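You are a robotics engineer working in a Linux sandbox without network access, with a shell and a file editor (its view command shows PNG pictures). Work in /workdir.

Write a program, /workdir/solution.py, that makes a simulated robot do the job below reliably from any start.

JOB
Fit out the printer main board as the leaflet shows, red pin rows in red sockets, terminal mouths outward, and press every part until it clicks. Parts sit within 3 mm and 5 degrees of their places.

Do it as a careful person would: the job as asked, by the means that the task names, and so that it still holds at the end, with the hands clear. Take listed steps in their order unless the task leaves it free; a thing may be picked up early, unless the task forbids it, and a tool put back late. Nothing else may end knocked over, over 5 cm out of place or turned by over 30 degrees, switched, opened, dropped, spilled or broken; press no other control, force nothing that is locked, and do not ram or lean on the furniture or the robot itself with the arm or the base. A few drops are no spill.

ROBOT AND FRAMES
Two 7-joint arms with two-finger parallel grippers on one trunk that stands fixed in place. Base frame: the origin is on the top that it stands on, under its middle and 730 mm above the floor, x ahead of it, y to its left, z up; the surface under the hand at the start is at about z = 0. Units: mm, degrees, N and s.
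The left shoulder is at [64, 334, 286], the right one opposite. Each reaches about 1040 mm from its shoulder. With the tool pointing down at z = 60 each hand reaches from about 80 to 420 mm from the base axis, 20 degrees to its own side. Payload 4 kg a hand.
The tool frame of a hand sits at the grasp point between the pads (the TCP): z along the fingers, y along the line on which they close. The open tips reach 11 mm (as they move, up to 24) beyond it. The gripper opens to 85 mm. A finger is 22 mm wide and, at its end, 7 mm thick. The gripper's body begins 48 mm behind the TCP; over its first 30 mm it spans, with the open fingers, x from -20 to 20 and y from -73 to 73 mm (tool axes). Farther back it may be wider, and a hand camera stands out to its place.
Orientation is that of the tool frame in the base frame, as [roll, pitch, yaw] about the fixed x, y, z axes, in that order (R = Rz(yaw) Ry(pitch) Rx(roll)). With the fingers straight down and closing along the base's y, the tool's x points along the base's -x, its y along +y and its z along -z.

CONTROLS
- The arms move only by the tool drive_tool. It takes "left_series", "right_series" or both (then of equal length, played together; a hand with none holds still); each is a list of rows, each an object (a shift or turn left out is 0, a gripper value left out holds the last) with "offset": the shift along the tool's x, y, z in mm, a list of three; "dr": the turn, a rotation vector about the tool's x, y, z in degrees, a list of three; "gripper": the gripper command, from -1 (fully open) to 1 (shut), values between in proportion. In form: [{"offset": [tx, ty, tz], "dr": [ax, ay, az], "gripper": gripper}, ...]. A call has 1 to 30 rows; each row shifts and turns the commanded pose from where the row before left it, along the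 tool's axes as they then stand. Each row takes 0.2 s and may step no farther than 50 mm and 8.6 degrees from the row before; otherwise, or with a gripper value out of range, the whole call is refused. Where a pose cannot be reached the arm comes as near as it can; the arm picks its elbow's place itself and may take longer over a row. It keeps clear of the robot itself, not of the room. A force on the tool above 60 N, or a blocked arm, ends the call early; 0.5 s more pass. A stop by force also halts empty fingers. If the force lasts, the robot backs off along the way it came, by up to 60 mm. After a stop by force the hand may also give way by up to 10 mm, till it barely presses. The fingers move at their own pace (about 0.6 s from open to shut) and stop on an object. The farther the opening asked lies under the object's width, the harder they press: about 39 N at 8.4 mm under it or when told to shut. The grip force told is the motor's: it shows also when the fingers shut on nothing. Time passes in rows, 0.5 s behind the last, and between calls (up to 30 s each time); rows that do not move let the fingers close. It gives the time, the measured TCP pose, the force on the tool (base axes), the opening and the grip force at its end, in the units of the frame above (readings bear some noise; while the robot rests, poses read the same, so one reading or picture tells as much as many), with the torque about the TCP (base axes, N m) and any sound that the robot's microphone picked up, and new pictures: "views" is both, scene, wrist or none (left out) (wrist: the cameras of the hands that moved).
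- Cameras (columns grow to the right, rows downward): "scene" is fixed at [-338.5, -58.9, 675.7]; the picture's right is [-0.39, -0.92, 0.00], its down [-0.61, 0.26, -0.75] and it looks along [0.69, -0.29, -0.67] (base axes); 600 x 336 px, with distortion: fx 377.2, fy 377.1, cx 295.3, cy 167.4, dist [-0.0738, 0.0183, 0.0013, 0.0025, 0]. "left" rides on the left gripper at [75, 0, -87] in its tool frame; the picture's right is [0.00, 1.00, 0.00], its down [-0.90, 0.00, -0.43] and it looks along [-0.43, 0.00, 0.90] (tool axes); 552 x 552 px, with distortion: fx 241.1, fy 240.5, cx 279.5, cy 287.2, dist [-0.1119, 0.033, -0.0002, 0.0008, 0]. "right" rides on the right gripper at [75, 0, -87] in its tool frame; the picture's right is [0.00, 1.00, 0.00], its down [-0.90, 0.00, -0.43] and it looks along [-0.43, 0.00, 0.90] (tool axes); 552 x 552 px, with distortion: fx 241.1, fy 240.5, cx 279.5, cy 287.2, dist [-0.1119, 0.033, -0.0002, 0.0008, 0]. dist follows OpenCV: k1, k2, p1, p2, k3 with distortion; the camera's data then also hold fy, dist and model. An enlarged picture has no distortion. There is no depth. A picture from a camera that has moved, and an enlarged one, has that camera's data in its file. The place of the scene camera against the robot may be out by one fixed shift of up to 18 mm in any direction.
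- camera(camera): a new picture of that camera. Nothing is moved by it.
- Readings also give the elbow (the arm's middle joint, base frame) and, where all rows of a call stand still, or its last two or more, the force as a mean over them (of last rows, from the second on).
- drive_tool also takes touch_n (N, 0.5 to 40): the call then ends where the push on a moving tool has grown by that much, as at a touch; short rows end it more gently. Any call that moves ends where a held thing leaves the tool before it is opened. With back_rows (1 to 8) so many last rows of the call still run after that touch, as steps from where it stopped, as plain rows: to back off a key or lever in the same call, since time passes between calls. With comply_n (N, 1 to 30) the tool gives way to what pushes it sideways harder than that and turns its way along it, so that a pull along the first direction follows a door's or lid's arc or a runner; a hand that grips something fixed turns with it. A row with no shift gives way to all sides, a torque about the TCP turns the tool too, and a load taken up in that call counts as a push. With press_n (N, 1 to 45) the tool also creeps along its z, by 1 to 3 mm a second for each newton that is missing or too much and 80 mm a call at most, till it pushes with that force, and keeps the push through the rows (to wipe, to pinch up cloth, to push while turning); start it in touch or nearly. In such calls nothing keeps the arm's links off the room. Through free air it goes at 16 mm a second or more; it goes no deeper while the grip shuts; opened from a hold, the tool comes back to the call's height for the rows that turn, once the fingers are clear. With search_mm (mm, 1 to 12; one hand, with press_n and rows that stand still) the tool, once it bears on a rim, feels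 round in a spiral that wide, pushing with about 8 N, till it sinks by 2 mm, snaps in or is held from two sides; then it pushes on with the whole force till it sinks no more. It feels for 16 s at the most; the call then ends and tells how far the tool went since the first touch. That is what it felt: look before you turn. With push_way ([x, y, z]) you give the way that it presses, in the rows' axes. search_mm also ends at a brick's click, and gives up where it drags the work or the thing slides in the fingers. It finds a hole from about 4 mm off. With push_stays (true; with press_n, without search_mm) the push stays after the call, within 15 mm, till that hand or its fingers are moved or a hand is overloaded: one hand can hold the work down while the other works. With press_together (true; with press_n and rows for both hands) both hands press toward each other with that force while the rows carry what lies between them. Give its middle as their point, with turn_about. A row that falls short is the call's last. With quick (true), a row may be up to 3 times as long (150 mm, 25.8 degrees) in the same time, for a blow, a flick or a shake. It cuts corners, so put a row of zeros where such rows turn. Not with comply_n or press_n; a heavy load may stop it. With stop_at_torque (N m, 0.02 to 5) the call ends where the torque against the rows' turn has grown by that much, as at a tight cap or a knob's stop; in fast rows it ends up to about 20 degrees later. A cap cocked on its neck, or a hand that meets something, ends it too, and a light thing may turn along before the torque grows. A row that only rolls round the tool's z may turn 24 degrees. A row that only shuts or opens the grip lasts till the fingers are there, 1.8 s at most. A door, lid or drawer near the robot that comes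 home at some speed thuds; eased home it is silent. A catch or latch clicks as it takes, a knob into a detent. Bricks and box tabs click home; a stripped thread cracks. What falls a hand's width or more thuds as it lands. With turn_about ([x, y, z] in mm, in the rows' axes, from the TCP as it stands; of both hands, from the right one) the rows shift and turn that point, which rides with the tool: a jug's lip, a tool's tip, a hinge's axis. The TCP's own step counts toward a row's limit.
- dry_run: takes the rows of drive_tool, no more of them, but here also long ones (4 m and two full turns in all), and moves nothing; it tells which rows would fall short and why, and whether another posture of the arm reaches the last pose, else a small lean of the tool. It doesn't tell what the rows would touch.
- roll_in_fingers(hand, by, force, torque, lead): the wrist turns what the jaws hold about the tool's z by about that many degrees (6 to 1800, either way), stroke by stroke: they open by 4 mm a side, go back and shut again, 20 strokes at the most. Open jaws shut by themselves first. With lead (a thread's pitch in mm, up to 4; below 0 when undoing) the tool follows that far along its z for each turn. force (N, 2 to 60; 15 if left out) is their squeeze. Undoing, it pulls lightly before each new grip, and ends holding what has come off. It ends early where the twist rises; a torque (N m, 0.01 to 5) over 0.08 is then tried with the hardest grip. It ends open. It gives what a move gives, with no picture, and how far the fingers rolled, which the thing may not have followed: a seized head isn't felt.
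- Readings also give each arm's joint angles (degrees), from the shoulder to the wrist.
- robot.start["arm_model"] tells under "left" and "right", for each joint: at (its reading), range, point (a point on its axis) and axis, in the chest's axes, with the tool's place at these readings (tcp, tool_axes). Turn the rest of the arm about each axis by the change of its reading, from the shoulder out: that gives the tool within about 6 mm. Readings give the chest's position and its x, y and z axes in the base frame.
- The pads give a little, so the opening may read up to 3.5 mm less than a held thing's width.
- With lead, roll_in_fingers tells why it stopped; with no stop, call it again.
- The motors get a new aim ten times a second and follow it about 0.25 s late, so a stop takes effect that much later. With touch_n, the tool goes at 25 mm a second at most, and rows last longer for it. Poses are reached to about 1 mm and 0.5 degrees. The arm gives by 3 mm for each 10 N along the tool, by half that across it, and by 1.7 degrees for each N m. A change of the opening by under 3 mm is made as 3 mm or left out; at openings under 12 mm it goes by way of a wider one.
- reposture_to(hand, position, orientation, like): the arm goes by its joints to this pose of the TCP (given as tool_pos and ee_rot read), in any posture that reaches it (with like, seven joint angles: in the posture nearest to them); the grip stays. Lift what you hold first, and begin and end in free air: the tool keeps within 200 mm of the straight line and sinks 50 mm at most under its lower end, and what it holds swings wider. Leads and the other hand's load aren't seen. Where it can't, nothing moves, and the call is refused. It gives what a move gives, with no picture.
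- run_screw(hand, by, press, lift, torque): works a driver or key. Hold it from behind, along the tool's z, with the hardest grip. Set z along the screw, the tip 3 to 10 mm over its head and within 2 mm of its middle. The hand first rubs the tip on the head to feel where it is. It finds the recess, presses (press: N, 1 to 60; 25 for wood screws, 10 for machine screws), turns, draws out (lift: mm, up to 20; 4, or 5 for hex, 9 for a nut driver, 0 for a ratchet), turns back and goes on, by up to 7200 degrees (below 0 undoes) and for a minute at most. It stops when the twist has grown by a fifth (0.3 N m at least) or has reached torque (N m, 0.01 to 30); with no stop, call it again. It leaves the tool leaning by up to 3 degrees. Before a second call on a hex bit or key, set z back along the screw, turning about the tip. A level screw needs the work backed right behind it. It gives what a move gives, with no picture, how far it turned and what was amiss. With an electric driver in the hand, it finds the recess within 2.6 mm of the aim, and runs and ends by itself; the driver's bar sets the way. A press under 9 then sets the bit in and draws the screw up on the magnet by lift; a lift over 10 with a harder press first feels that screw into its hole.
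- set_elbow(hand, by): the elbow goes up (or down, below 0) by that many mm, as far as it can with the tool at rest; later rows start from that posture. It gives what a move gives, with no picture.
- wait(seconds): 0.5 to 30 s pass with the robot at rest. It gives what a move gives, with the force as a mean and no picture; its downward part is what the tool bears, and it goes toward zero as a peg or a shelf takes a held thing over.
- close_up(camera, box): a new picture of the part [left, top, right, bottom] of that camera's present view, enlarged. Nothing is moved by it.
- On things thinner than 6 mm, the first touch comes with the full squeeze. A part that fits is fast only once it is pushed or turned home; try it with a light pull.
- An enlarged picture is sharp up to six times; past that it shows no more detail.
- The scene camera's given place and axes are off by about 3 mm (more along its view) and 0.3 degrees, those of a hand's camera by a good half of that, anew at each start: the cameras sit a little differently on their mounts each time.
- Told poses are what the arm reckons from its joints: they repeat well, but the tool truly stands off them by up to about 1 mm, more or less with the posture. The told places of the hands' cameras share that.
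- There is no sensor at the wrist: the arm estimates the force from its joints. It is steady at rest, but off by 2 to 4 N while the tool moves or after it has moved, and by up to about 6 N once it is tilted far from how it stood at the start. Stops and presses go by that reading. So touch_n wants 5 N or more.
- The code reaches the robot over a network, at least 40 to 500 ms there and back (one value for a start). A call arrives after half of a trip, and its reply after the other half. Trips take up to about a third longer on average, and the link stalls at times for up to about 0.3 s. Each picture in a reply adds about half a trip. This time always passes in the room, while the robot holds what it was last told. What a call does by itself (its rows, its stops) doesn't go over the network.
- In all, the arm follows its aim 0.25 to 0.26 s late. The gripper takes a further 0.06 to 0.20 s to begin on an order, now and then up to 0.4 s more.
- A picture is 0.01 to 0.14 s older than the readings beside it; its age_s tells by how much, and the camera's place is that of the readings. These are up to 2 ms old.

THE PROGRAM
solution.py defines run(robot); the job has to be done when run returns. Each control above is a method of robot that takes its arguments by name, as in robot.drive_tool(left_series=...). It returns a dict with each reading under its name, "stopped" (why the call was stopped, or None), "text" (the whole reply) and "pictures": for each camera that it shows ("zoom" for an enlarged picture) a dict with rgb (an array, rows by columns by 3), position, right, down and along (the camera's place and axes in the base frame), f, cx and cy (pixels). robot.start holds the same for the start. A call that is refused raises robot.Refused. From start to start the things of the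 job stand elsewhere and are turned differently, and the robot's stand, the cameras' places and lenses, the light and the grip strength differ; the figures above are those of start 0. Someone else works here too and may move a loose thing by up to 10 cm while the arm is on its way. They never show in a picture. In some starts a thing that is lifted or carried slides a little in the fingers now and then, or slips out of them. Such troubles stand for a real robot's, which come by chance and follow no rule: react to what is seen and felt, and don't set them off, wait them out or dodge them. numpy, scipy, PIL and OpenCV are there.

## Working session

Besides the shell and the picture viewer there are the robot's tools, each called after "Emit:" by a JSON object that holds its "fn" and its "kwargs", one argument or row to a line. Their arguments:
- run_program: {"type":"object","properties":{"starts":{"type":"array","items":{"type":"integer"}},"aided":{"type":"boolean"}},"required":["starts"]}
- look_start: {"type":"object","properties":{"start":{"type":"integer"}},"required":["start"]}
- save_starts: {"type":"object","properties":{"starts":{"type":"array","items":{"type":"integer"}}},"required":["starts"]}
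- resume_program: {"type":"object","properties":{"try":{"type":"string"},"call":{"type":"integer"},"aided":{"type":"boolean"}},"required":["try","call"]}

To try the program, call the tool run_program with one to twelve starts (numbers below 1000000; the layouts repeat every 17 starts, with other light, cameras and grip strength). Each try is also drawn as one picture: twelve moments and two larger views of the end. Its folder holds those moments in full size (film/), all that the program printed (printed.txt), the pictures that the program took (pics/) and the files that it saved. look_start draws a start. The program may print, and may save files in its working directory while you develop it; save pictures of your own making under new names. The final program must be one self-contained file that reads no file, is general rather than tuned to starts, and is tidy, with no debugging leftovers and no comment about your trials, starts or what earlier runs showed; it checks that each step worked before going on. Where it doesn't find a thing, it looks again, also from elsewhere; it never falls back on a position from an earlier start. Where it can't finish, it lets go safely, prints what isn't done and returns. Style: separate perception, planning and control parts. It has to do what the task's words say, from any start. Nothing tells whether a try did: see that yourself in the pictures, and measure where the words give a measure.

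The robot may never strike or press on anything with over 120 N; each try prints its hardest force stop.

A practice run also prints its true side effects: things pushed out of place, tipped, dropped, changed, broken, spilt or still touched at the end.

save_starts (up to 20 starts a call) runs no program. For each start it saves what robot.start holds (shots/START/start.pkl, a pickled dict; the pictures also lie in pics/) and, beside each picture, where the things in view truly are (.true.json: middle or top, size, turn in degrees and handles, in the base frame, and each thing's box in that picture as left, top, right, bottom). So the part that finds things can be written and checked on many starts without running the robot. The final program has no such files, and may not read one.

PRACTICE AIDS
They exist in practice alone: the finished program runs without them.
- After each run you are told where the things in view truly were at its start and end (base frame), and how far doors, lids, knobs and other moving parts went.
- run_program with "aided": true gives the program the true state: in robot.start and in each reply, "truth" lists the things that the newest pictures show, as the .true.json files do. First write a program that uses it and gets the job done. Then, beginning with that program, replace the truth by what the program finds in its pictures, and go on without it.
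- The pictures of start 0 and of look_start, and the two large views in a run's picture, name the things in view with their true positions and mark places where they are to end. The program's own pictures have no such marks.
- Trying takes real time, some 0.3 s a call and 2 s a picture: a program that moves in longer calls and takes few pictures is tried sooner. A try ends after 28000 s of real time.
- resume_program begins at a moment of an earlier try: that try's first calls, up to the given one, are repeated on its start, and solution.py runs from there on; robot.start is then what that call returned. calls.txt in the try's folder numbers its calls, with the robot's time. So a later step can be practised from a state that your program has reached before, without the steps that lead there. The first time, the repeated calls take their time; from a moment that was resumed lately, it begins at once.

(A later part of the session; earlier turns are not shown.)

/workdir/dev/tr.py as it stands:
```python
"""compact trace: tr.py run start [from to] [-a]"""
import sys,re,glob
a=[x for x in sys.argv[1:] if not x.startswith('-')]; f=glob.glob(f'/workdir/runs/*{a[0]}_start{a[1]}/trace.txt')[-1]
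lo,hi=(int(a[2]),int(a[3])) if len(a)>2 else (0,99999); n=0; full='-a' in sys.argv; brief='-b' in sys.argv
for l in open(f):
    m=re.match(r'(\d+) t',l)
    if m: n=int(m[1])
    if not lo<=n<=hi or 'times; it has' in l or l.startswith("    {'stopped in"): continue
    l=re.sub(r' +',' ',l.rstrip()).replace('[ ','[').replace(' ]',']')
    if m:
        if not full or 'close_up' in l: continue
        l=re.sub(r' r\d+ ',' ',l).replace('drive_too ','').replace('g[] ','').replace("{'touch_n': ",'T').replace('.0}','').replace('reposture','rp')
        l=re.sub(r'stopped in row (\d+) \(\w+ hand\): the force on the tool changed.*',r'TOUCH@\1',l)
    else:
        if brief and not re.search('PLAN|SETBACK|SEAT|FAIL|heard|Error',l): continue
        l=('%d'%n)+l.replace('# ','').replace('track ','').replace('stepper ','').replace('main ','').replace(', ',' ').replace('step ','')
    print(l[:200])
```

```bash
cd /workdir; python3 dev/tr.py 020 0 396 460 -a | cut -c1-175
```

```text
396 fuse stand m 0.76 s 0.62 [0.31 -0.21 -0.01] [0.0 0.0 0.7]
396 yellow fuse m 0.97 s 0.81 [0.52 -0.15 1.59] [-1.2 0.3 -0.6] err [1.26 1.37 2.28] tilt 1/0 pre [1.69 1. 0.7] tilt 0/0
396 rel [0.35 -0.0 1.25] [-1.3 0.4 -0.7] aside 0.40
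396 PLAN yellow fuse yellow fuse t1 l w5 s8 8>8 board c3.7 [534. 71. 24.] 1s
397 t950.4 l 1 rows [0 0 0] g[0.73] -> p[251.1 149.3 350.] F[1.2 -2.9 -0.6] gap 11.2
398 t955.0 rp r -> p[336.5 -502. 210.7] F[0.3 -0.1 -1.5] gap 26.0
399 t959.4 rp r -> p[260.3 -660.7 339.7] F[-0.5 0.9 -0.9] gap 26.0
400 t960.8 rp l -> p[251.1 149.4 350.] F[1.2 -2.3 -0.3] gap 11.2
401 t963.0 rp l -> p[264.6 120.7 321.6] F[-1. 1.1 0.2] gap 11.2
402 t966.0 rp l -> p[295. 29.7 280.6] F[1.6 1. -2.1] gap 11.2
403 t970.5 rp l -> p[425.6 -326.8 73.9] F[1.6 1.2 0.9] gap 11.2
404 yellow fuse m 0.96 s 0.79 [-0.06 1.13 0.18] [0.5 -0.6 -0.0] err [0.61 0.52 2.43] tilt 1/0 pre [1.26 1.37 2.28] tilt 1/0
405 t971.7 l 1 rows [0.52 0.74 -0.09] T9 -> p[425.3 -327.2 74.2] F[0.8 0.6 0.2] gap 11.2
406 t973.6 l 6 rows [-2.39 -0.17 19.86] T9 -> p[425.5 -327.2 53.3] F[1.4 1.8 -0.8] gap 11.2
407 t974.7 l 1 rows [0 0 0] g[1.0] -> p[425.5 -327.5 54.6] F[1.5 1.3 -1.3] gap 5.5
408 t976.0 l 3 rows [2.37 0.17 -19.65] -> p[425.1 -327.1 74.5] F[-0.1 -0.2 -4.1] gap 5.5
409 t981.2 rp l -> p[347.1 -304.1 119.9] F[1.4 1. 0.1] gap 5.5
410 t986.3 rp l -> p[268.2 -280.9 119.8] F[0.1 0.4 -0.8] gap 5.5
411 t987.4 rp l -> p[268.9 -280.8 92.2] F[-1.5 0.9 0.] gap 5.5
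412 yellow fuse m 0.69 s 0.52 [-0.73 -0.31 -0.34] [-3.1 0.8 0.4] err [-1.09 1.33 1.62] tilt 3/3 pre [-0.82 0.76 1.97] tilt 0/3
412 board m 0.84 s 0.53 [-0.36 -0.27 -0.07] [0.0 -0.3 0.0] err [-0.13 1.01 -0.71] tilt 0/0 pre [0.41 0.87 -0.65] tilt 0/0
413 t989.0 l 1 rows [0.54 -2.08 -0.74] T9 -> p[266.8 -281.8 92.1] F[0. 0.9 -1.5] gap 5.5
414 t990.3 l 3 rows [-1.28 -0.63 11.31] T9 -> p[266.8 -282. 81.] F[-0.3 -0.3 -1.6] gap 5.5
415 t994.4 l 26 rows [-2.86 -1.41 25.4] T6 -> p[266.6 -282.6 70.9] F[0.3 -0.5 -1.3] gap 5.5 TOUCH@17
416 t995.7 l 3 rows [-0.56 -0.27 4.96] -> p[266.5 -282.6 70.8] F[0.5 1.5 5.3] gap 5.5
417 t997.0 l 3 rows [-0.56 -0.27 4.96] -> p[266.4 -284.1 68.5] F[-1.2 1.5 9.4] gap 0.0
418 t998.3 l 3 rows [-0.56 -0.27 4.96] -> p[266.1 -283.9 67.] F[-1.4 3.2 14.3] gap 0.0
419 t999.6 l 3 rows [-0.56 -0.27 4.96] -> p[266. -283.9 66.8] F[-2.4 6. 21.3] gap 0.0
420 t1000.9 l 3 rows [-0.56 -0.27 4.96] -> p[265.9 -284.1 66.7] F[-3.6 9.4 28.6] gap 0.0
421 t1002.2 l 3 rows [-0.56 -0.27 4.96] -> p[265.9 -284.6 66.5] F[-5. 13.5 37.3] gap 0.0
422 t1003.3 l 2 rows [-0.44 -0.22 3.89] -> p[265.8 -285.1 66.4] F[-5.7 15.2 41.6] gap 0.0
423 t1004.4 l 2 rows [-0.28 -0.14 2.47] -> p[265.9 -285.3 66.4] F[-6.4 15.8 45.5] gap 0.0
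424 t1005.3 l 1 rows [-0.17 -0.08 1.49] -> p[265.9 -285.7 66.4] F[-6.6 16.3 46.6] gap 0.0
425 t1008.5 l 12 rows [3.74 1.84 -33.16] -> p[266.7 -282.9 67.3] F[1.2 -1.7 1.] gap 0.0 stopped in row 12 (left hand): the held thing left the tool; the commanded pose is now 
425 SETBACK the yellow fuse has slipped out of the fingers
426 t1010.0 l 4 rows [2.65 1.4 -24.83] -> p[266.5 -282.8 93.1] F[0.6 -0.4 -2.6] gap 0.0
427 t1010.9 l 1 rows [0 0 0] g[1.0] -> p[266.7 -282.7 92.2] F[0.6 -0.4 -2.6] gap 0.0
428 t1011.8 l 1 rows [0 0 0] g[1.0] -> p[266.7 -282.7 92.3] F[0.6 -0.4 -2.7] gap 0.0
429 t1012.9 l 1 rows [0 0 0] g[0.7] -> p[266.7 -282.8 92.3] F[0.6 -0.5 -2.6] gap 12.8
429 SETBACK the yellow fuse has slipped out of the fingers
430 t1015.0 rp l -> p[267.9 -280.7 213.3] F[-0.1 0.3 -3.6] gap 12.8
432 t1017.5 rp l -> p[296. -308.1 87.3] F[-2.4 0. -0.6] gap 12.8
434 t1028.1 rp l -> p[296.1 -308.2 114.4] F[1. -0.3 -1.1] gap 12.8
435 rec yellow fuse 2 [394. -9. 16.] m 0.97 s 0.70 True err [1.27 -0.62 3.06] tilt 19/6
435 PLAN yellow fuse yellow fuse t19 l w5 s8 -26>-7 board c4.0 [389. -9. 37.] 0s
436 t1034.3 rp l -> p[278.4 -290.7 99.] F[1. -0.2 -1.] gap 12.8
437 t1038.8 rp l -> p[259.2 -273.5 83.8] F[0.7 0.2 -2.] gap 12.8
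438 t1040.2 l 1 rows [0 0 0] g[0.73] -> p[259.8 -273.1 83.8] F[0.5 1. -2.] gap 11.2
439 yellow fuse m 0.34 s 0.48 FAIL [-0.29 -0.52 0.77] [-1.5 -0.3 0.3] err [0.66 -0.41 3.67] tilt 19/6 pre [1.27 -0.62 3.06] tilt 19/6
439 SETBACK the yellow fuse is not where it was
440 t1050.2 rp l -> p[287.9 -210.8 185.6] F[1.6 0.9 -2.] gap 11.2
442 t1054.6 rp l -> p[262.2 -279.9 85.6] F[0.2 0.7 -3.] gap 11.2
444 t1062.1 rp l -> p[271.3 -289.3 85.1] F[0.6 2.4 -0.5] gap 11.2
445 rec yellow fuse 2 [389. -9. 30.] m 0.97 s 0.69 True err [-0.7 0.74 0.07] tilt 6/6
445 PLAN yellow fuse yellow fuse t6 l w5 s0 6>0 board c3.0 [386. -10. 34.] 0s
446 t1071.2 rp l -> p[269.7 -282.7 83.6] F[2.9 -0.5 -0.6] gap 11.2
447 yellow fuse m 0.96 s 0.75 [-0.19 -0.15 0.65] [0.6 1.0 0.1] err [-0.46 0.85 0.71] tilt 5/6 pre [-0.7 0.74 0.07] tilt 6/6
448 t1072.5 l 1 rows [0.49 0.42 -0.65] T9 -> p[269.7 -281.6 84.2] F[1.2 -1.1 -1.2] gap 11.2
449 t1074.2 l 5 rows [-1.69 0.19 19.93] T9 -> p[269.7 -282. 64.5] F[0.5 -1.7 1.8] gap 11.2
450 t1075.5 l 1 rows [0 0 0] g[1.0] -> p[269.8 -281.9 64.4] F[0.6 -1.6 1.7] gap 5.5
451 t1076.8 l 3 rows [1.63 -0.19 -19.24] -> p[269.7 -281.9 83.4] F[-1.3 0.1 -4.4] gap 5.5
452 t1086.6 rp l -> p[265.8 -278.7 102.1] F[-0.7 0.9 -4.6] gap 5.5
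453 yellow fuse m 0.85 s 0.60 [0.07 -0.04 -0.09] [1.4 -0.4 0.5] err [-0.27 -0.2 0.49] tilt 1/3 pre [-0.08 -0.01 0.58] tilt 0/3
453 board m 0.56 s 0.05 FAIL [2.17 0.31 0.4] [-1.6 -2.2 -0.4] err [-2.59 59.96 -30.34] tilt 3/14 pre [-4.13 60.01 -30.71] tilt 0/14
453 SETBACK the board is not where it was
454 t1088.1 l 1 rows [0 0 0] g[1.0] -> p[265.7 -278.7 102.4] F[-0.7 1. -4.4] gap 5.5
455 t1097.9 rp l -> p[269.7 -282.5 83.3] F[-1.1 -1. -4.4] gap 5.5
456 t1098.8 l 1 rows [-0. 0. -0.] T9 -> p[270.1 -282.4 83.9] F[-1. -0.6 -3.9] gap 5.5
457 t1100.3 l 4 rows [-1.43 0. 13.93] T9 -> p[269.6 -283.1 69.7] F[-0.1 -1.4 -1.] gap 5.5
458 t1102.7 l 14 rows [-1.43 0.22 13.93] T6 -> p[270.1 -282.6 65.3] F[0.7 -0.6 -0.8] gap 5.5 TOUCH@9
459 t1104.3 l 1 rows [0 0 0] g[0.7] -> p[270. -282.5 65.3] F[0.6 0.2 1.] gap 12.8
460 t1105.6 l 3 rows [1.88 0. -18.29] -> p[270.1 -283.1 84.1] F[1. 0.2 -1.] gap 12.8
460 SETBACK the board is not where it was
```

```bash
cd /workdir; python3 dev/tr.py 020 6 403 444 -a | cut -c1-165 | grep -v " rp "; echo; python3 dev/tr.py 020 16 430 490 -a | cut -c1-165 | grep -v " rp "
```

```text
404 yellow fuse m 0.91 s 0.80 [-0.46 -0.01 -0.17] [-1.0 1.9 0.0] err [-1.17 0.6 1.13] tilt 2/2 pre [-1.17 0.39 1.3] tilt 0/2
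404 fuse stand m 0.86 s 0.66 [1.88 0.22 0.04] [-0.0 0.0 -0.5]
405 t1021.4 r 1 rows [-0.17 -1.19 0.2] T9 -> p[414.7 -340.7 85.7] F[-0.3 -1.6 2.3] gap 19.4
406 t1023.5 r 6 rows [8.46 0.71 19.65] T9 -> p[414.5 -340.6 63.5] F[-1.4 -0.7 1.] gap 19.4
407 t1028.8 r 26 rows [10.12 0.85 23.5] T6 -> p[414.3 -341.1 46.1] F[-1.2 -0.4 2.3] gap 19.4 TOUCH@22
408 t1030.2 r 1 rows [0 0 0] g[0.38] -> p[414.3 -341. 46.] F[-1.5 -0.7 1.9] gap 27.0
409 t1032.1 r 5 rows [-15.62 -1.32 -36.28] -> p[415.2 -341.8 85.7] F[-2. 0.4 -0.4] gap 27.0
410 fuse stand m 0.65 s 0.61 [0.06 1.07 0.07] [-0.0 -0.0 0.0]
410 yellow fuse m 1.00 s 0.85 [-0.39 -1.78 -0.09] [-0.3 0.7 0.5] err [-1.78 0.5 1.46] tilt 0/0 pre [-0.35 1.53 1.56] tilt 0/0
410 rel [0.2 -2.19 0.49] [-0.1 0.6 0.5] aside 2.29
410 PLAN yellow fuse yellow fuse t0 l w5 s8 -7>-8 board c3.8 [534. 68. 23.] 0s
411 t1035.0 l 1 rows [0 0 0] g[0.73] -> p[250.7 151.1 349.8] F[-0.3 -2.3 0.6] gap 11.8
419 yellow fuse m 0.99 s 0.82 [0.78 0.16 0.11] [0.6 0.2 -0.3] err [-1.15 -0.02 1.56] tilt 1/0 pre [-1.78 0.5 1.46] tilt 0/0
420 t1077.6 l 1 rows [-0.88 -0.16 0.06] T9 -> p[425.2 -327.3 74.] F[1.2 -0.5 -1.5] gap 11.8
421 t1079.7 l 6 rows [2.54 -0.21 19.84] T9 -> p[425.9 -327.3 53.2] F[-0.3 0.6 0.] gap 11.8
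422 t1081.2 l 1 rows [0 0 0] g[1.0] -> p[425.9 -327.3 53.6] F[-0.2 0.8 0.] gap 5.7
423 t1082.7 l 3 rows [-2.52 0.2 -19.72] -> p[425.1 -327. 73.1] F[0. 0.3 -1.4] gap 5.7
426 yellow fuse m 0.88 s 0.67 [0.18 0.64 -0.11] [2.1 -0.3 1.8] err [-0.91 -0.07 1.53] tilt 2/1 pre [-1.22 -0.17 1.65] tilt 0/1
426 board m 0.83 s 0.53 [0.46 -0.13 -0.45] [0.2 0.1 -0.2] err [-0.12 -0.95 0.65] tilt 0/0 pre [-0.31 -0.44 1.1] tilt 0/0
427 t1089.3 l 1 rows [-0.98 0.47 0.31] T9 -> p[263.4 -275.9 93.7] F[-0.5 0.7 -0.5] gap 5.7
428 t1090.8 l 3 rows [1.48 0.38 11.3] T9 -> p[264. -276.2 82.6] F[0. 0.4 -1.] gap 5.7
429 t1095.0 l 26 rows [3.32 0.86 25.37] T6 -> p[264.1 -276. 70.5] F[0.4 -0.5 -0.4] gap 5.7 TOUCH@16
430 t1096.5 l 3 rows [0.65 0.17 4.96] -> p[264.2 -276.1 70.5] F[-1. 3.3 8.] gap 5.7
431 t1098.1 l 3 rows [0.65 0.17 4.96] -> p[264. -276.4 70.3] F[-2.4 6.5 15.4] gap 5.7
432 t1099.5 l 3 rows [0.65 0.17 4.96] -> p[263.2 -277. 69.7] F[-3.5 7.7 20.9] gap 5.7
433 t1101.1 l 3 rows [0.65 0.17 4.96] -> p[261.2 -279. 68.5] F[-6. 10.7 26.1] gap 6.1
434 t1102.6 l 3 rows [0.65 0.17 4.96] -> p[259.4 -280.9 66.9] F[-8.8 10.1 29.8] gap 6.1
435 t1104.1 l 3 rows [0.65 0.17 4.96] -> p[258. -282.2 65.3] F[-11.6 9.7 34.6] gap 6.5
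436 t1105.6 l 3 rows [0.62 0.16 4.76] -> p[257.5 -282.9 64.1] F[-12.5 9.4 38.8] gap 6.8
437 t1107.0 l 2 rows [0.44 0.11 3.37] -> p[257.6 -283.3 63.7] F[-13. 11.9 43.7] gap 6.8
438 t1108.1 l 1 rows [0.23 0.06 1.75] -> p[257.7 -285.3 64.8] F[-13.9 7.3 44.3] gap 2.3
439 t1109.5 l 1 rows [0.2 0.05 1.55] -> p[257.6 -285.9 63.8] F[0.5 0.3 -1.7] gap 0.0 stopped in row 1 (left hand): the held thing left the tool; the commanded pose i
440 t1110.7 l 1 rows [0. 0. 0.] -> p[257.7 -285.9 63.6] F[0.6 0.2 -1.7] gap 0.0
440 SETBACK the yellow fuse has slipped out of the fingers
441 t1112.4 l 4 rows [-4.17 -2.01 -30.04] -> p[257.5 -286.2 94.1] F[-0.4 0.8 -1.7] gap 0.0
442 t1113.5 l 1 rows [0 0 0] g[1.0] -> p[257.7 -286.1 93.6] F[-0.3 0.8 -1.7] gap 0.0
443 t1114.7 l 1 rows [0 0 0] g[1.0] -> p[257.7 -286.1 93.7] F[-0.3 0.7 -1.7] gap 0.0
444 t1116.2 l 1 rows [0 0 0] g[0.72] -> p[257.7 -286.1 93.7] F[-0.2 0.9 -1.8] gap 12.2
444 SETBACK the yellow fuse has slipped out of the fingers

431 red fuse m 0.97 s 0.59 [-0.74 0.71 0.25] [2.3 0.5 -1.5] err [-0.36 0.03 -0.59] tilt 10/9 pre [-0.11 -0.65 -0.87] tilt 7/9
431 board m 0.84 s 0.43 [0.06 -0.04 0.25] [0.1 -0.0 0.0] err [0. -0.64 0.08] tilt 7/7 pre [0. -0.7 -0.18] tilt 7/7
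432 t1038.1 r 1 rows [0.12 -1.1 -0.2] T9 -> p[218.5 -418. 88.8] F[-0.9 -2.9 -0.6] gap 5.5
433 t1039.3 r 3 rows [2.9 -0.47 11.01] T9 -> p[219.2 -416.2 76.8] F[0.3 -3. 0.8] gap 5.5
434 t1043.2 r 26 rows [6.52 -1.06 24.73] T6 -> p[220.2 -416.3 63.4] F[-0.4 -2.3 1.] gap 5.5 TOUCH@16
435 t1044.4 r 3 rows [1.27 -0.21 4.83] -> p[220.4 -416.1 63.1] F[-2.6 -4.3 13.] gap 5.5
436 t1045.6 r 3 rows [1.27 -0.21 4.83] -> p[220.7 -415.2 58.3] F[-3.2 -2.1 15.7] gap 5.5
436 {'heard': 'snap'}
437 t1046.6 r 2 rows [-1.22 0.2 -4.64] -> p[221.2 -414.9 57.9] F[-1.8 -2. 2.3] gap 5.5
438 t1047.6 r 1 rows [0 0 0] g[0.71] -> p[221.4 -415.2 57.9] F[-0.3 -2.6 0.5] gap 12.9
439 t1049.0 r 4 rows [-7.63 1.24 -28.95] -> p[218.2 -418.5 88.2] F[0.7 -2.5 0.1] gap 12.9
440 board m 0.84 s 0.38 [-0.65 0.17 -0.15] [-0.0 0.0 0.6] err [0.33 -0.21 -0.09] tilt 7/7 pre [0. 0.36 0.08] tilt 7/7
440 red fuse m 0.96 s 0.69 [5.75 0.33 4.86] [-0.4 -2.3 -0.1] err [4.36 -3.94 4.62] tilt 7/7 pre [0.74 0.03 -0.25] tilt 7/7
440 rel [5.75 0.33 4.86] [-0.4 -2.3 -0.1] aside 5.78
440 rel [5.75 0.33 4.86] [-0.4 -2.3 -0.1] aside 5.78
440 SETBACK the red fuse is not home in its seat
440 SETBACK the red fuse is not home in its seat
446 rec red fuse 2 [443. -134. 16.] m 0.94 s 0.66 True err [2.02 -0.17 0.85] tilt 8/7
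446 rel [1.01 1.04 0.99] [0.8 0.2 0.5] aside 1.53
446 SEAT red fuse True
446 PLAN yellow fuse yellow fuse t87 l w19 s82 4>-2 [430 18] c29.6 [406. 67. 14.] 1s
451 t1090.1 l 1 rows [0 0 0] g[0.41] -> p[335.5 -237.9 77.8] F[-1.7 0.6 0.7] gap 24.4
452 yellow fuse m 0.97 s 0.82 [0.11 0.31 -4.39] [0.0 -0.6 -0.4] err [0.99 -0.13 0.21] tilt 87/87 pre [4.6 2.39 0.17] tilt 87/87
453 t1091.5 l 2 rows [4.35 0.12 0.21] T9 -> p[332.1 -240.6 78.1] F[-1.9 0.1 1.1] gap 24.4
454 t1094.3 l 11 rows [-2.89 0.28 39.89] T9 -> p[332.1 -240. 37.8] F[-0.3 0.5 0.7] gap 24.4
455 t1095.5 l 1 rows [0 0 0] g[1.0] -> p[332.1 -240. 38.2] F[-0.2 0.5 1.] gap 19.1
456 t1097.1 l 5 rows [2.88 -0.28 -39.86] -> p[332.8 -240.9 78.9] F[-1.1 -0.2 0.6] gap 19.1
458 yellow fuse m 0.80 s 0.59 [-0.09 -0.19 0.24] [-0.5 1.0 0.4] err [-0.21 0.04 -0.49] tilt 80/80 pre [-0.05 -0.17 -0.42] tilt 80/80
459 t1103.0 l 1 rows [0.01 0. -0.03] T9 -> p[313.1 -283.1 78.3] F[-0.3 -0.9 -0.3] gap 19.1
460 t1105.4 l 9 rows [1.13 0. 33.98] T9 -> p[313.3 -282.6 43.8] F[-1.2 -0.5 0.8] gap 19.1
461 t1108.2 l 14 rows [0.46 0. 13.99] T6 -> p[313.3 -282.8 38.7] F[-0.8 -0.7 1.6] gap 19.1 TOUCH@11
462 t1109.2 l 1 rows [0 0 0] g[0.39] -> p[313.2 -282.7 38.5] F[-0.7 -0.9 0.7] gap 26.0
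463 t1110.8 l 5 rows [-1.32 0. -39.7] -> p[313.2 -282.3 78.] F[-1. -0.7 0.1] gap 26.0
464 yellow fuse m 0.98 s 0.83 [-0.43 0.09 0.28] [0.4 0.2 0.3] err [0.26 -0.39 0.2] tilt 87/87 pre [-0.01 -0.78 0.17] tilt 87/87
464 PLAN yellow fuse yellow fuse t87 r w19 s30 57>-30 stand c19.9 [422. 23. 14.] 0s
471 t1132.2 r 1 rows [0 0 0] g[0.41] -> p[307. -263.6 74.7] F[1.7 0.2 -0.4] gap 24.8
472 yellow fuse m 0.99 s 0.92 [0.98 0.1 -1.37] [-0.5 -0.4 -0.2] err [-0.1 -2.01 0.31] tilt 87/87 pre [0.26 -0.39 0.2] tilt 87/87
473 t1133.3 r 1 rows [1.07 0.85 1.11] T9 -> p[306.7 -264.9 74.8] F[1.3 0.7 -0.3] gap 24.8
474 t1136.1 r 11 rows [-33.38 0.11 22.05] T9 -> p[307.2 -266.2 35.2] F[0.9 0.3 1.4] gap 24.8
475 t1137.1 r 1 rows [0 0 0] g[1.0] -> p[306.7 -266.2 35.3] F[0.6 0.2 1.2] gap 19.1
476 t1138.7 r 5 rows [33.16 -0.11 -21.9] -> p[306.6 -265.4 75.1] F[0.6 0.6 -0.7] gap 19.1
480 yellow fuse m 0.92 s 0.84 [-0.15 0.55 -0.39] [1.8 1.0 0.1] err [0.76 -0.1 -0.25] tilt 2/1 pre [0.94 0.07 0.14] tilt 0/1
480 fuse stand m 0.90 s 0.62 [0.68 -2.92 -0.09] [-0.0 -0.0 0.1]
481 t1147.2 r 1 rows [3.6 -1.09 -0.89] T9 -> p[412.4 -344.8 82.5] F[0.8 -2.9 0.2] gap 19.1
482 t1149.0 r 6 rows [11.27 -0.37 18.19] T9 -> p[413. -345.2 60.6] F[-0.2 -3.1 2.1] gap 19.1
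483 t1153.2 r 26 rows [13.49 -0.45 21.76] T6 -> p[412.3 -345.6 47.7] F[0.9 -3.2 1.5] gap 19.1 TOUCH@18
484 t1154.4 r 3 rows [2.55 -0.08 4.11] -> p[411.8 -345.5 47.2] F[-1.6 -5.5 14.5] gap 19.1
485 t1155.4 r 2 rows [-2.28 0.08 -3.68] -> p[411.9 -345.5 47.6] F[0.8 -2.2 3.5] gap 19.1
486 t1156.4 r 1 rows [0 0 0] g[0.39] -> p[412. -345.4 46.2] F[0.1 -3.6 1.6] gap 26.0
487 t1158.0 r 5 rows [-19.12 0.63 -30.85] -> p[412.1 -345.2 83.5] F[0.3 -3. 0.3] gap 26.0
488 fuse stand m 0.99 s 0.46 [0.11 10.15 0.18] [-0.0 -0.0 0.1]
488 yellow fuse m 0.15 s 0.02 FAIL [0.29 -0.08 0.46] [0.0 -0.7 -0.2] err [15.85 14.09 14.7] tilt 0/87 pre [15.93 13.9 14.24] tilt 0/87
488 SETBACK the yellow fuse did not stay in its seat
488 SETBACK the yellow fuse did not stay in its seat
```

```bash
cd /workdir; cat src/50_grips.py; cat src/10_robot.py
```

```text
# ======================================================================
# Planning: grips
# ======================================================================

SIDE_GAP = 3.0          # between each pad and the part, on the way in and out
TIPS = (0, 6, 12)       # degrees by which a part may be left to drop onto its side


class Grip:
    """A part's pose in the tool frame, with the opening in the grip and on the way in."""

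    def __init__(self, hold, width, opening, square):
        self.hold, self.tool, self.width, self.opening = hold, inverse(hold), width, opening
        self.square = square        # whether the pads lie flat on two of the part's sides

    def hand(self, picking):
        """The room that the hand takes as it closes on the part, or as it lets go of it."""
        return hand_boxes(self.width, self.opening if picking else self.width + 2 * SIDE_GAP)

    def squeezed(self, hold, middle):
        """The pose in the tool frame that a part takes as the pads close on it: square with them, and midway between."""
        R = aligning(hold[:3, :3] @ self.hold[1, :3], Y) @ hold[:3, :3]
        return frame(R, np.where(Y, apply(self.hold, middle), apply(hold, middle)) - R @ middle)


class Grips:
    """Many ways in which the pads can take a kind of part.

    Each has a cost that grows as the pads hold less surely, the tool's slant from the part's axis, and a family of
    grips that differ from it only by a shift.
    """

    def __init__(self, kind, rows, square):
        rows = [(frame(turn(Z, roll)) @ holds, *rest) for holds, *rest in rows for roll in (0, 180)]
        self.holds, self.widths, self.openings, self.costs, self.slants = map(np.concatenate, zip(*rows))
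        self.families = np.repeat(np.arange(len(rows)), [len(row[0]) for row in rows])
        self.kind, self.square, self.tools, self.every = kind, square, np.linalg.inv(self.holds), np.arange(len(self.holds))

    def __getitem__(self, i):
        return Grip(self.holds[i], self.widths[i], self.openings[i], self.square)

    def by_width(self, which):
        """Masks that split some grips into groups of one width, each with one of its grips."""
        sizes = self.widths[which] + 1j * self.openings[which]
        return [(sizes == size, self[which[i]]) for size, i in zip(*np.unique(sizes, return_index=True))]

    def heights(self, which, ups):
        """For some grips and upward ways in the part's frame, how far above the part's origin each box of the hand is."""
        result = np.zeros((len(which), len(hand_boxes(0))))
        for some, grip in self.by_width(which):
            holds, boxes = self.holds[which[some]], grip.hand(False)
            up = (holds[:, :3, :3] @ np.broadcast_to(ups, (len(which), 3))[some, :, None])[..., 0]
            result[some] = up @ boxes.middle.T - np.abs(up) @ boxes.half.T - np.sum(up * holds[:, :3, 3], axis=1)[:, None]
        return result

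    def on_sides(self):
        """For each side that the part may lie on in the open: each grip's cost of taking it, and of setting it down.

        It may be set down a little tipped, which spares the hand some lean; its upward way then comes third.
        """
        corners, ahead, result = self.kind.solid.corners(), self.tools[:, :3, 2], []
        for rest in self.kind.rests:
            away = unit(ahead - np.outer(ahead @ rest, rest))
            ups, costs = np.array([unit(rest - np.tan(np.radians(tip)) * away) for tip in TIPS]), []
            for tip, up in zip(TIPS, ups):
                room = self.heights(self.every, up) - (up @ corners.T).min(axis=1)[:, None]
                room[:, :2] -= 1
                costs.append(crowding_cost(np.minimum(room, 6)) + lean_cost(-np.sum(ahead * up, axis=1)) + (tip / 10) ** 2)
            result.append((costs[0], np.min(costs, axis=0), ups[np.argmin(costs, axis=0), self.every]))
        return result

    def crowding(self, which, pose, obstacles, picking, way=Z):
        """For some grips on the part at a pose, a cost for the hand's nearness to things on its way in or out."""
        costs = np.zeros(len(which))
        near = obstacles[obstacles.distances(pose[:3, 3])[0] < 330]
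        for group, grip in self.by_width(which):
            boxes = grip.hand(picking)
            for height in (0, 12, 30):
                some = np.nonzero(group & np.isfinite(costs))[0]
                room = boxes.at(moved(pose, height * way) @ self.tools[which[some]]).clearances(near, 6)
                costs[some] = np.maximum(costs[some], crowding_cost(room.reshape(len(some), len(boxes))))
        return costs

    def best_of_families(self, which, costs, count):
        """The places in a selection of grips of the few cheapest ones in each family, the cheapest first."""
        order = np.lexsort((costs, self.families[which]))
        families = self.families[which[order]]
        order = order[(np.arange(len(order)) - np.searchsorted(families, families) < count) & np.isfinite(costs[order])]
        return order[np.argsort(costs[order])]


def lean_cost(uprightness):
    """A cost for the tool's lean, from its cosine."""
    return (np.degrees(np.arccos(np.clip(uprightness, -1, 1))) / 58) ** 6


def crowding_cost(room):
    """From the room that each box of a hand has (pads first), a cost, which is endless if they would touch."""
    pads, rest = room[:, :2].min(axis=1), room[:, 2:].min(axis=1)
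    return np.where((pads > 0.3) & (rest > 1.5), 0.8 / np.maximum(pads + 0.5, 0.1) + 2.5 / np.maximum(rest, 0.1), np.inf)


def from_side(kind, closing, angle):
    """The grips that close along one of the part's axes and come from one direction."""
    across, corners, cell = np.cross(closing, Z), kind.solid.corners(), max(0.5, kind.shape.radius / 80)
    a, z = np.meshgrid(*(np.arange((corners @ way).min() + cell / 2, (corners @ way).max(), cell) for way in (across, Z)))
    cells = a.reshape(-1, 1) * across + z.reshape(-1, 1) * Z
    thickness, firm = (np.max((boxes.distances(cells) == 0) * 2 * (boxes.half @ closing), axis=1)
                       for boxes in (kind.solid, kind.body))
    ahead = turn(closing, angle) @ -Z
    side = np.cross(closing, ahead)
    s, t = cells @ side, cells @ ahead
    first, last = t[thickness > 0].min(), t[thickness > 0].max()
    middles, tips = np.arange(-26, 27, 2.0), np.arange(first + 2, min(last + 2, first + 26), 1.0)

    def under_pad(weights, margin):
        return (weights * (np.abs(s - middles[:, None]) < PAD_HALF_WIDTH + margin)) @ (t[:, None] < tips + margin)

    width, patch, lever = np.zeros((3, len(middles), len(tips)))
    for level in np.unique(thickness[thickness > 0]):
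        met, face = under_pad(1.0 * (thickness == level), 1.7) > 0, 1.0 * (firm > level - 0.5)
        count = under_pad(face, -1)
        width[met], patch[met] = level, count[met] * cell ** 2
        lever[met] = (under_pad(face * (cells @ across), -1) / np.maximum(count, 1))[met]
    i, j = np.nonzero((patch > 5) & (width < FULL_OPENING - 10))
    holds = np.tile(frame(np.stack([side, closing, ahead])), (len(i), 1, 1))
    holds[:, 0, 3], holds[:, 2, 3] = -middles[i], tip_reach(width[i, j]) - tips[j]
    centring = (middles[i] - kind.shape.middle @ side) / PAD_HALF_WIDTH
    costs = 25 / patch[i, j] + (lever[i, j] / 5) ** 2 + 0.5 * centring ** 2
    return holds, width[i, j], np.full(len(i), thickness.max() + 2 * SIDE_GAP), costs, np.full(len(i), abs(angle))


@functools.cache
def grips_of(kind):
    """The grips that lie flat on two sides of a kind of part."""
    return Grips(kind, [from_side(kind, closing, angle) for closing in (X, Y) for angle in np.arange(-172.5, 181, 7.5)], True)


def rough_grips(part):
    """Grips from all around on a part as it lies, also over its edges, which do to get it out of a corner."""
    kind, up, rows = part.kind, part.pose[2, :3], []
    level = kind.shape.boxes.at(part.pose).corners()[:, 2].min()
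    points, flat = kind.shape.skin[0], min(np.eye(3), key=lambda axis: abs(axis @ up))
    start = np.degrees(np.arctan2(*(part.pose[:3, :3] @ flat)[1::-1]))
    for yaw, tilt, lean in itertools.product(range(0, 180, 15), (0, -12, 12, -24, 24), range(-60, 61, 12)):
        R = turn(Z, start + yaw) @ turn(X, 180 + tilt) @ turn(Y, lean)
        p = (apply(part.pose, points) - part.middle) @ R
        spread = np.abs(p[:, 1]).max() + SIDE_GAP + PAD_THICKNESS
        deepest = (part.middle[2] - level - 1 - spread * abs(R[2, 1]) - PAD_HALF_WIDTH * abs(R[2, 0])) / -R[2, 2]
        found = []
        for aside, less, gap in itertools.product((0, -6, 6), (0, 4), (SIDE_GAP, SIDE_GAP / 2)):
            tip = min(deepest + aside * R[2, 0] / -R[2, 2], p[:, 2].max(), p[:, 2].min() + 24) - less
            under = p[(np.abs(p[:, 0] - aside) < PAD_HALF_WIDTH - 1) & (p[:, 2] < tip - 0.7)]
            if len(under) < len(p) / 3:
                continue
            low, high = under[:, 1].min(), under[:, 1].max()
            line = under[under[:, 1] > high - 0.8].mean(axis=0) - under[under[:, 1] < low + 0.8].mean(axis=0)
            skew, middle = np.degrees(np.arccos(unit(line)[1])), (low + high) / 2
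            width = 2 * np.ceil(np.abs(p[:, 1] - middle).max())
            tool = frame(R, part.middle + R @ (aside, middle, tip - tip_reach(width)))
            cost = (skew / 18) ** 2 + len(p) / len(under) + (tilt / 15) ** 2 + 3 / gap + (min(yaw % 90, -yaw % 90) / 25) ** 2
            if skew < 35 and width + 2 * gap < FULL_OPENING:
                found.append((inverse(tool) @ part.pose, width, width + 2 * gap, cost, 90))
        if found:
            rows.append([np.array(column) for column in zip(*found)])
    return Grips(kind, rows, False) if rows else None


@functools.cache
def seat_grips(seat, pose_index):
    """The grips whose pads stay clear of the bare carrier when a part is in a seat, and their costs."""
    grips, pose = grips_of(seat.kind), seat.poses[pose_index]
    which = np.nonzero(grips.slants <= seat.slant)[0]
    solid = seat.carrier.solid.grown(0.8) + Boxes.spanning([(-200, 200, -200, 200, -20, 0)])
    room = np.full((len(which), 3), 6.0)
    for some, grip in grips.by_width(which):
        room[some, :2] = grip.hand(False)[:2].at(pose @ grips.tools[which[some]]).clearances(solid, 6).reshape(-1, 2)
    costs = crowding_cost(room) + (grips.slants[which] / 16) ** 2 + 0.5 * (grips.slants[which] > 0)
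    return which[np.isfinite(costs)], costs[np.isfinite(costs)]
# ======================================================================
# What is known beforehand: the robot and its cell
# ======================================================================

HANDS = ("left", "right")
FULL_OPENING = 85.0
PAD_HALF_WIDTH, PAD_LENGTH, PAD_THICKNESS = 11.0, 37.5, 7.5
CAMERA_MOUNT = frame(np.array([[0, 1, 0], [-0.9026, 0, -0.4305], [-0.4305, 0, 0.9026]]).T, (75, 0, -87.4))
BENCH = frame(turn(Z, -45))        # x runs along the wall behind the bench, y toward it
WALL_CLEAR_TO = 415.0              # the whiteboard's tray stands out to here
LEAFLET_CLEAR_AT = 295.0           # open fingers pass over the leaflet's top here
SURVEY_HEIGHT = 335.0              # the hands are well above anything on the bench here
PARKED = {"left": frame(pointing_down(225), (250, 150, 350)), "right": frame(pointing_down(135), (260, -660, 340))}


def on_bench(u, v, z):
    return apply(BENCH, np.stack(np.broadcast_arrays(u, v, z), axis=-1))


def tip_reach(opening):
    """How far the finger tips lie beyond the TCP; the fingers swing on an arc."""
    return np.sqrt(57.15 ** 2 - (opening / 2 - 4.9) ** 2) - 32.5


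def both_sides(spans):
    return spans + [(x0, x1, -y0, -y1, z0, z1) for x0, x1, y0, y1, z0, z1 in spans]


def pad_boxes(narrow, wide=None):
    """The space the pads sweep between two openings, in the tool frame."""
    wide = narrow if wide is None else wide
    tip = max(tip_reach(narrow), tip_reach(wide))
    return Boxes.spanning(both_sides([(-PAD_HALF_WIDTH, PAD_HALF_WIDTH, narrow / 2, wide / 2 + PAD_THICKNESS,
                                       tip_reach(wide) - PAD_LENGTH, tip)]))


def finger_boxes(narrow, wide=None):
    wide = narrow if wide is None else wide
    tip, inner, outer = tip_reach(narrow), narrow / 2, wide / 2
    return pad_boxes(narrow, wide) + Boxes.spanning(both_sides([
        (-7.5, 7.5, inner + 7, outer + 13.5, tip - 40, tip - 6.5),
        (-14.5, 14.5, inner, outer + 20, tip - 62, tip_reach(wide) - 36),
        (-14.5, 14.5, inner, outer + 33, tip - 62, tip_reach(wide) - 43)]))


HAND_BODY = Boxes.spanning([
    (-20, 20, -56, 56, -75, -37), (-20, 20, -73, 73, -100, -50),
    (-38, 38, -27, 27, -260, -98), (-27, 27, -38, 38, -260, -98),
    (-56, -30, -14, 14, -123, -81), (63, 100, -15, 15, -118, -80),
    (30, 80, -46, 46, -172, -105)]).grown(4)
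HAND_BALLS = np.array([(0, 0, -235, 45), (20, 0, -160, 68), (0, 0, -85, 75), (82, 0, -98, 28), (0, 0, -15, 50)], float)


def hand_boxes(narrow, wide=None):
    return finger_boxes(narrow, wide) + HAND_BODY


def cell_boxes():
    """The wall, the shelf on it with its brace, the next bench and the trunk."""
    wall = Boxes.spanning([(-1500, 1500, WALL_CLEAR_TO, 900, -100, 1500), (-1500, -295, 80, 900, 735, 1500),
                           (-1500, -335, 140, 900, 600, 735), (-1500, -335, -320, 900, -100, 350)]).at(BENCH)
    pole = Boxes.spanning([(-24, 24, -24, 24, 0, 660), (-70, 90, -90, 90, 620, 800)])
    trunk = (Boxes.column(0, 0, 50, 0, 80) + Boxes.spanning([(-100, 80, -32, 32, 76, 112)])
             + pole.at(frame(turn(Y, -14), (0, 0, 100))))
    return wall + trunk.grown(5)
```

```bash
cd /workdir; for s in 1 4; do echo == $s; python3 dev/tr.py 020 $s -b | grep -v "SEAT\|snap" | cut -c1-170; done; for s in 3 5 13; do echo == $s; python3 dev/tr.py 020 $s 330 600 -b | grep -v "SEAT" | cut -c1-170; done;  python3 dev/tr.py 020 13 -b | grep FAIL
```

```text
== 1
103 PLAN driver driver t104 l w20 s68 -37>56 [122 62] c17.7 [233. 98. 19.] 4s
126 PLAN driver driver t0 l w13 s0 0>0 board c2.5 [123. 62. 23.] 0s
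147 PLAN driver driver t104 l w20 s105 1>1 [153 54] c23.4 [305. 102. 19.] 5s
162 PLAN driver driver t104 r w20 s68 -37>62 [501 -21] c15.6 [160. 61. 19.] 2s
181 PLAN driver driver t0 l w13 s8 -8>-7 board c3.6 [500. -21. 23.] 0s
205 PLAN driver driver t104 l w20 s112 -8>-8 [153 14] c23.1 [120. 7. 19.] 2s
222 PLAN driver driver t104 l w20 s60 -44>54 [121 62] c13.7 [161. 22. 19.] 1s
238 PLAN driver driver t0 l w13 s0 0>0 board c2.7 [121. 61. 23.] 0s
259 PLAN driver driver t104 l w20 s128 -23>-23 [534 -11] c23.7 [321. -96. 19.] 2s
275 PLAN driver driver t105 r w13 s38 67>-38 [160 21] c13.9 [540. -20. 19.] 2s
298 PLAN driver driver t0 l w13 s0 0>0 board c2.6 [161. 22. 23.] 0s
322 PLAN driver driver t180 l w20 s158 22>-41 [184 30] c25.6 [135. 123. 11.] 2s
332 driver m 0.32 s 0.56 FAIL [-0.31 -0.11 -0.12] [0.2 -2.2 0.2] err [-1.22 0.87 0.29] tilt 118/118 pre [-1.68 0.85 0.89] tilt 116/118
332 SETBACK the driver is not in the fingers as it should be
340 SETBACK the driver is not in the fingers as it should be
346 PLAN driver driver t180 l w15 s172 -8>53 [573 6] c27.1 [135. 123. 11.] 2s
364 PLAN driver driver t107 r w15 s60 -47>54 [581 -1] c13.5 [579. 1. 21.] 1s
384 PLAN driver driver t0 r w13 s0 0>0 board c3.4 [582. -2. 23.] 0s
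405 PLAN radio module radio module t0 l w34 s8 -8>-7 board c4.7 [246. 58. 19.] 1s
431 PLAN red fuse red fuse t87 r w19 s82 -4>2 [576 28] c21.5 [494. 136. 2.] 1s
449 PLAN red fuse red fuse t85 r w19 s23 62>-23 board c10.5 [581. 19. 14.] 0s
472 PLAN yellow fuse yellow fuse t87 r w19 s90 -3>3 [553 6] c29.9 [510. 45. 14.] 2s
487 PLAN yellow fuse yellow fuse t87 r w19 s23 65>-23 stand c18.9 [560. -0. 14.] 0s
499 if time.time()-s.t0>s.limit: s.limit=1e9; raise TimeoutError('real time limit')
499TimeoutError: real time limit
== 4
154 SETBACK no free way for the left arm
159 PLAN driver driver t69 l w13 s38 -33>38 [210 44] c11.6 [94. -116. 13.] 4s
178 PLAN driver driver t1 l w13 s0 1>0 board c2.5 [210. 44. 23.] 0s
198 PLAN driver driver t104 l w20 s105 1>1 [161 84] c22.7 [155. 83. 19.] 2s
213 PLAN driver driver t104 l w20 s60 -44>54 [211 83] c13.4 [171. 85. 19.] 2s
231 PLAN driver driver t0 l w13 s0 -0>0 board c2.6 [211. 82. 23.] 0s
251 PLAN driver driver t104 l w20 s128 23>23 [216 94] c23.2 [98. 58. 19.] 2s
265 PLAN driver driver t104 l w20 s53 52>-47 [172 85] c14.9 [212. 84. 19.] 3s
282 PLAN driver driver t0 l w13 s0 0>-0 board c2.5 [172. 85. 23.] 0s
304 PLAN driver driver t111 r w20 s142 -45>-38 [547 7] c25.6 [137. -116. 13.] 13s
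321 driver m 0.28 s 0.74 FAIL [-0.46 -0.05 0.01] [0.1 2.6 -0.1] err [-0.06 0.18 1.82] tilt 107/105 pre [-0. 0.13 1.86] tilt 104/105
321 SETBACK the driver is not in the fingers as it should be
331 SETBACK the driver is not in the fingers as it should be
338 PLAN driver driver t104 l ROUGH tl-0 w24 s104 0>0 [201 59] c35.7 [136. -118. 7.] 2s
356 PLAN driver driver t104 l w20 s105 1>1 [121 85] c22.3 [212. 65. 19.] 2s
371 PLAN driver driver t104 l w13 s45 59>-45 [171 85] c13.4 [131. 86. 19.] 1s
387 PLAN driver driver t0 l w13 s0 0>0 board c2.8 [172. 85. 23.] 0s
407 board m 0.48 s 0.26 FAIL [0.54 0.11 -0.02] [-0.0 -0.1 -0.1] err [1.49 0.55 0.02] tilt 0/0 pre [1.06 0.82 0.04] tilt 0/0
407 SETBACK the board is not where it was
407 SETBACK the board is not where it was
413 SETBACK the board does not show
420 if time.time()-s.t0>s.limit: s.limit=1e9; raise TimeoutError('real time limit')
420TimeoutError: real time limit
== 3
332 PLAN driver driver t0 r w13 s0 -0>-0 board c3.5 [582. -1. 23.] 0s
348 {'heard': 'snap'}
352 PLAN radio module radio module t0 l w34 s8 7>7 board c4.0 [220. 10. 19.] 1s
376 {'heard': 'snap'}
380 PLAN red fuse red fuse t87 l w19 s82 -4>2 [226 88] c20.8 [359. 95. 14.] 1s
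397 PLAN red fuse red fuse t87 l w19 s30 57>-30 board c11.8 [221. 79. 14.] 0s
417 {'heard': 'snap'}
421 PLAN yellow fuse yellow fuse t87 l w19 s98 -11>-11 [457 -71] c34.5 [396. -66. 14.] 2s
435 PLAN yellow fuse yellow fuse t88 r w19 s23 65>-23 stand c19.5 [462. -79. 14.] 0s
457 PLAN yellow fuse yellow fuse t1 l w5 s8 9>7 board c3.7 [536. 71. 21.] 1s
478 {'heard': 'snap'}
482 PLAN green terminal green terminal t90 r w24 s45 -45>45 [161 20] c10.7 [521. -60. 18.] 2s
503 PLAN green terminal green terminal t0 l w24 s0 0>-0 board c2.4 [162. 21. 23.] 0s
525 {'heard': 'snap'}
529 PLAN orange terminal orange terminal t90 r w14 s38 52>-38 [181 20] c10.8 [377. -153. 6.] 3s
542 if time.time()-s.t0>s.limit: s.limit=1e9; raise TimeoutError('real time limit')
542TimeoutError: real time limit
== 5
334 PLAN driver driver t0 l w13 s0 -0>0 board c2.6 [161. 18. 23.] 0s
352 {'heard': 'snap'}
356 PLAN driver driver t107 l ROUGH tl12 w24 s86 -27>-27 [197 10] c38.7 [247. -129. 9.] 2s
372 PLAN driver driver t107 r w15 s75 -32>63 [564 -3] c16.8 [204. 18. 22.] 1s
394 PLAN driver driver t0 r w13 s0 -0>0 board c3.4 [564. -4. 23.] 0s
412 {'heard': 'snap'}
416 PLAN radio module radio module t32 l w34 s30 2>-30 [182 79] c11.8 [148. 108. 13.] 2s
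436 PLAN radio module radio module t0 l w34 s8 7>8 board c3.9 [182. 80. 19.] 0s
452 {'heard': 'snap'}
456 PLAN red fuse red fuse t87 r w19 s30 57>-30 board c11.9 [522. -141. 2.] 2s
479 {'heard': 'snap'}
479 if time.time()-s.t0>s.limit: s.limit=1e9; raise TimeoutError('real time limit')
479TimeoutError: real time limit
== 13
345 PLAN driver driver t180 l w20 s150 -30>40 [251 20] c23.5 [260. 23. 23.] 2s
363 PLAN driver driver t104 r w13 s45 59>-45 [580 4] c14.0 [259. 24. 19.] 2s
384 PLAN driver driver t0 r w13 s0 0>-7 board c3.5 [580. 5. 23.] 0s
399 {'heard': 'snap'}
403 PLAN radio module radio module t0 l w26 s0 0>-0 [220 84] c12.8 [217. 88. 19.] 2s
422 PLAN radio module radio module t0 r w34 s23 23>23 board c6.8 [221. 84. 19.] 0s
443 {'heard': 'snap'}
447 PLAN red fuse red fuse t87 l w19 s90 -3>3 [389 -40] c22.7 [396. -40. 14.] 2s
466 PLAN red fuse red fuse t88 l w19 s38 50>-31 board c13.7 [380. -36. 14.] 0s
488 {'heard': 'snap'}
492 PLAN yellow fuse yellow fuse t87 l w19 s82 4>-2 [388 40] c29.5 [399. 55. 14.] 2s
507 PLAN yellow fuse yellow fuse t87 r w19 s30 57>-30 stand c20.7 [379. 44. 14.] 1s
529 PLAN yellow fuse yellow fuse t1 r w5 s8 -8>-10 board c3.9 [535. 72. 23.] 1s
537 if time.time()-s.t0>s.limit: s.limit=1e9; raise TimeoutError('real time limit')
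537TimeoutError: real time limit
195 driver m 0.22 s 0.05 FAIL [0.02 -3.62 0.33] [-6.2 -0.1 1.4] err [-7.53 -9.78 8.06] tilt 104/180 pre [-5.44 -11.07 8.14] tilt 104/180
```

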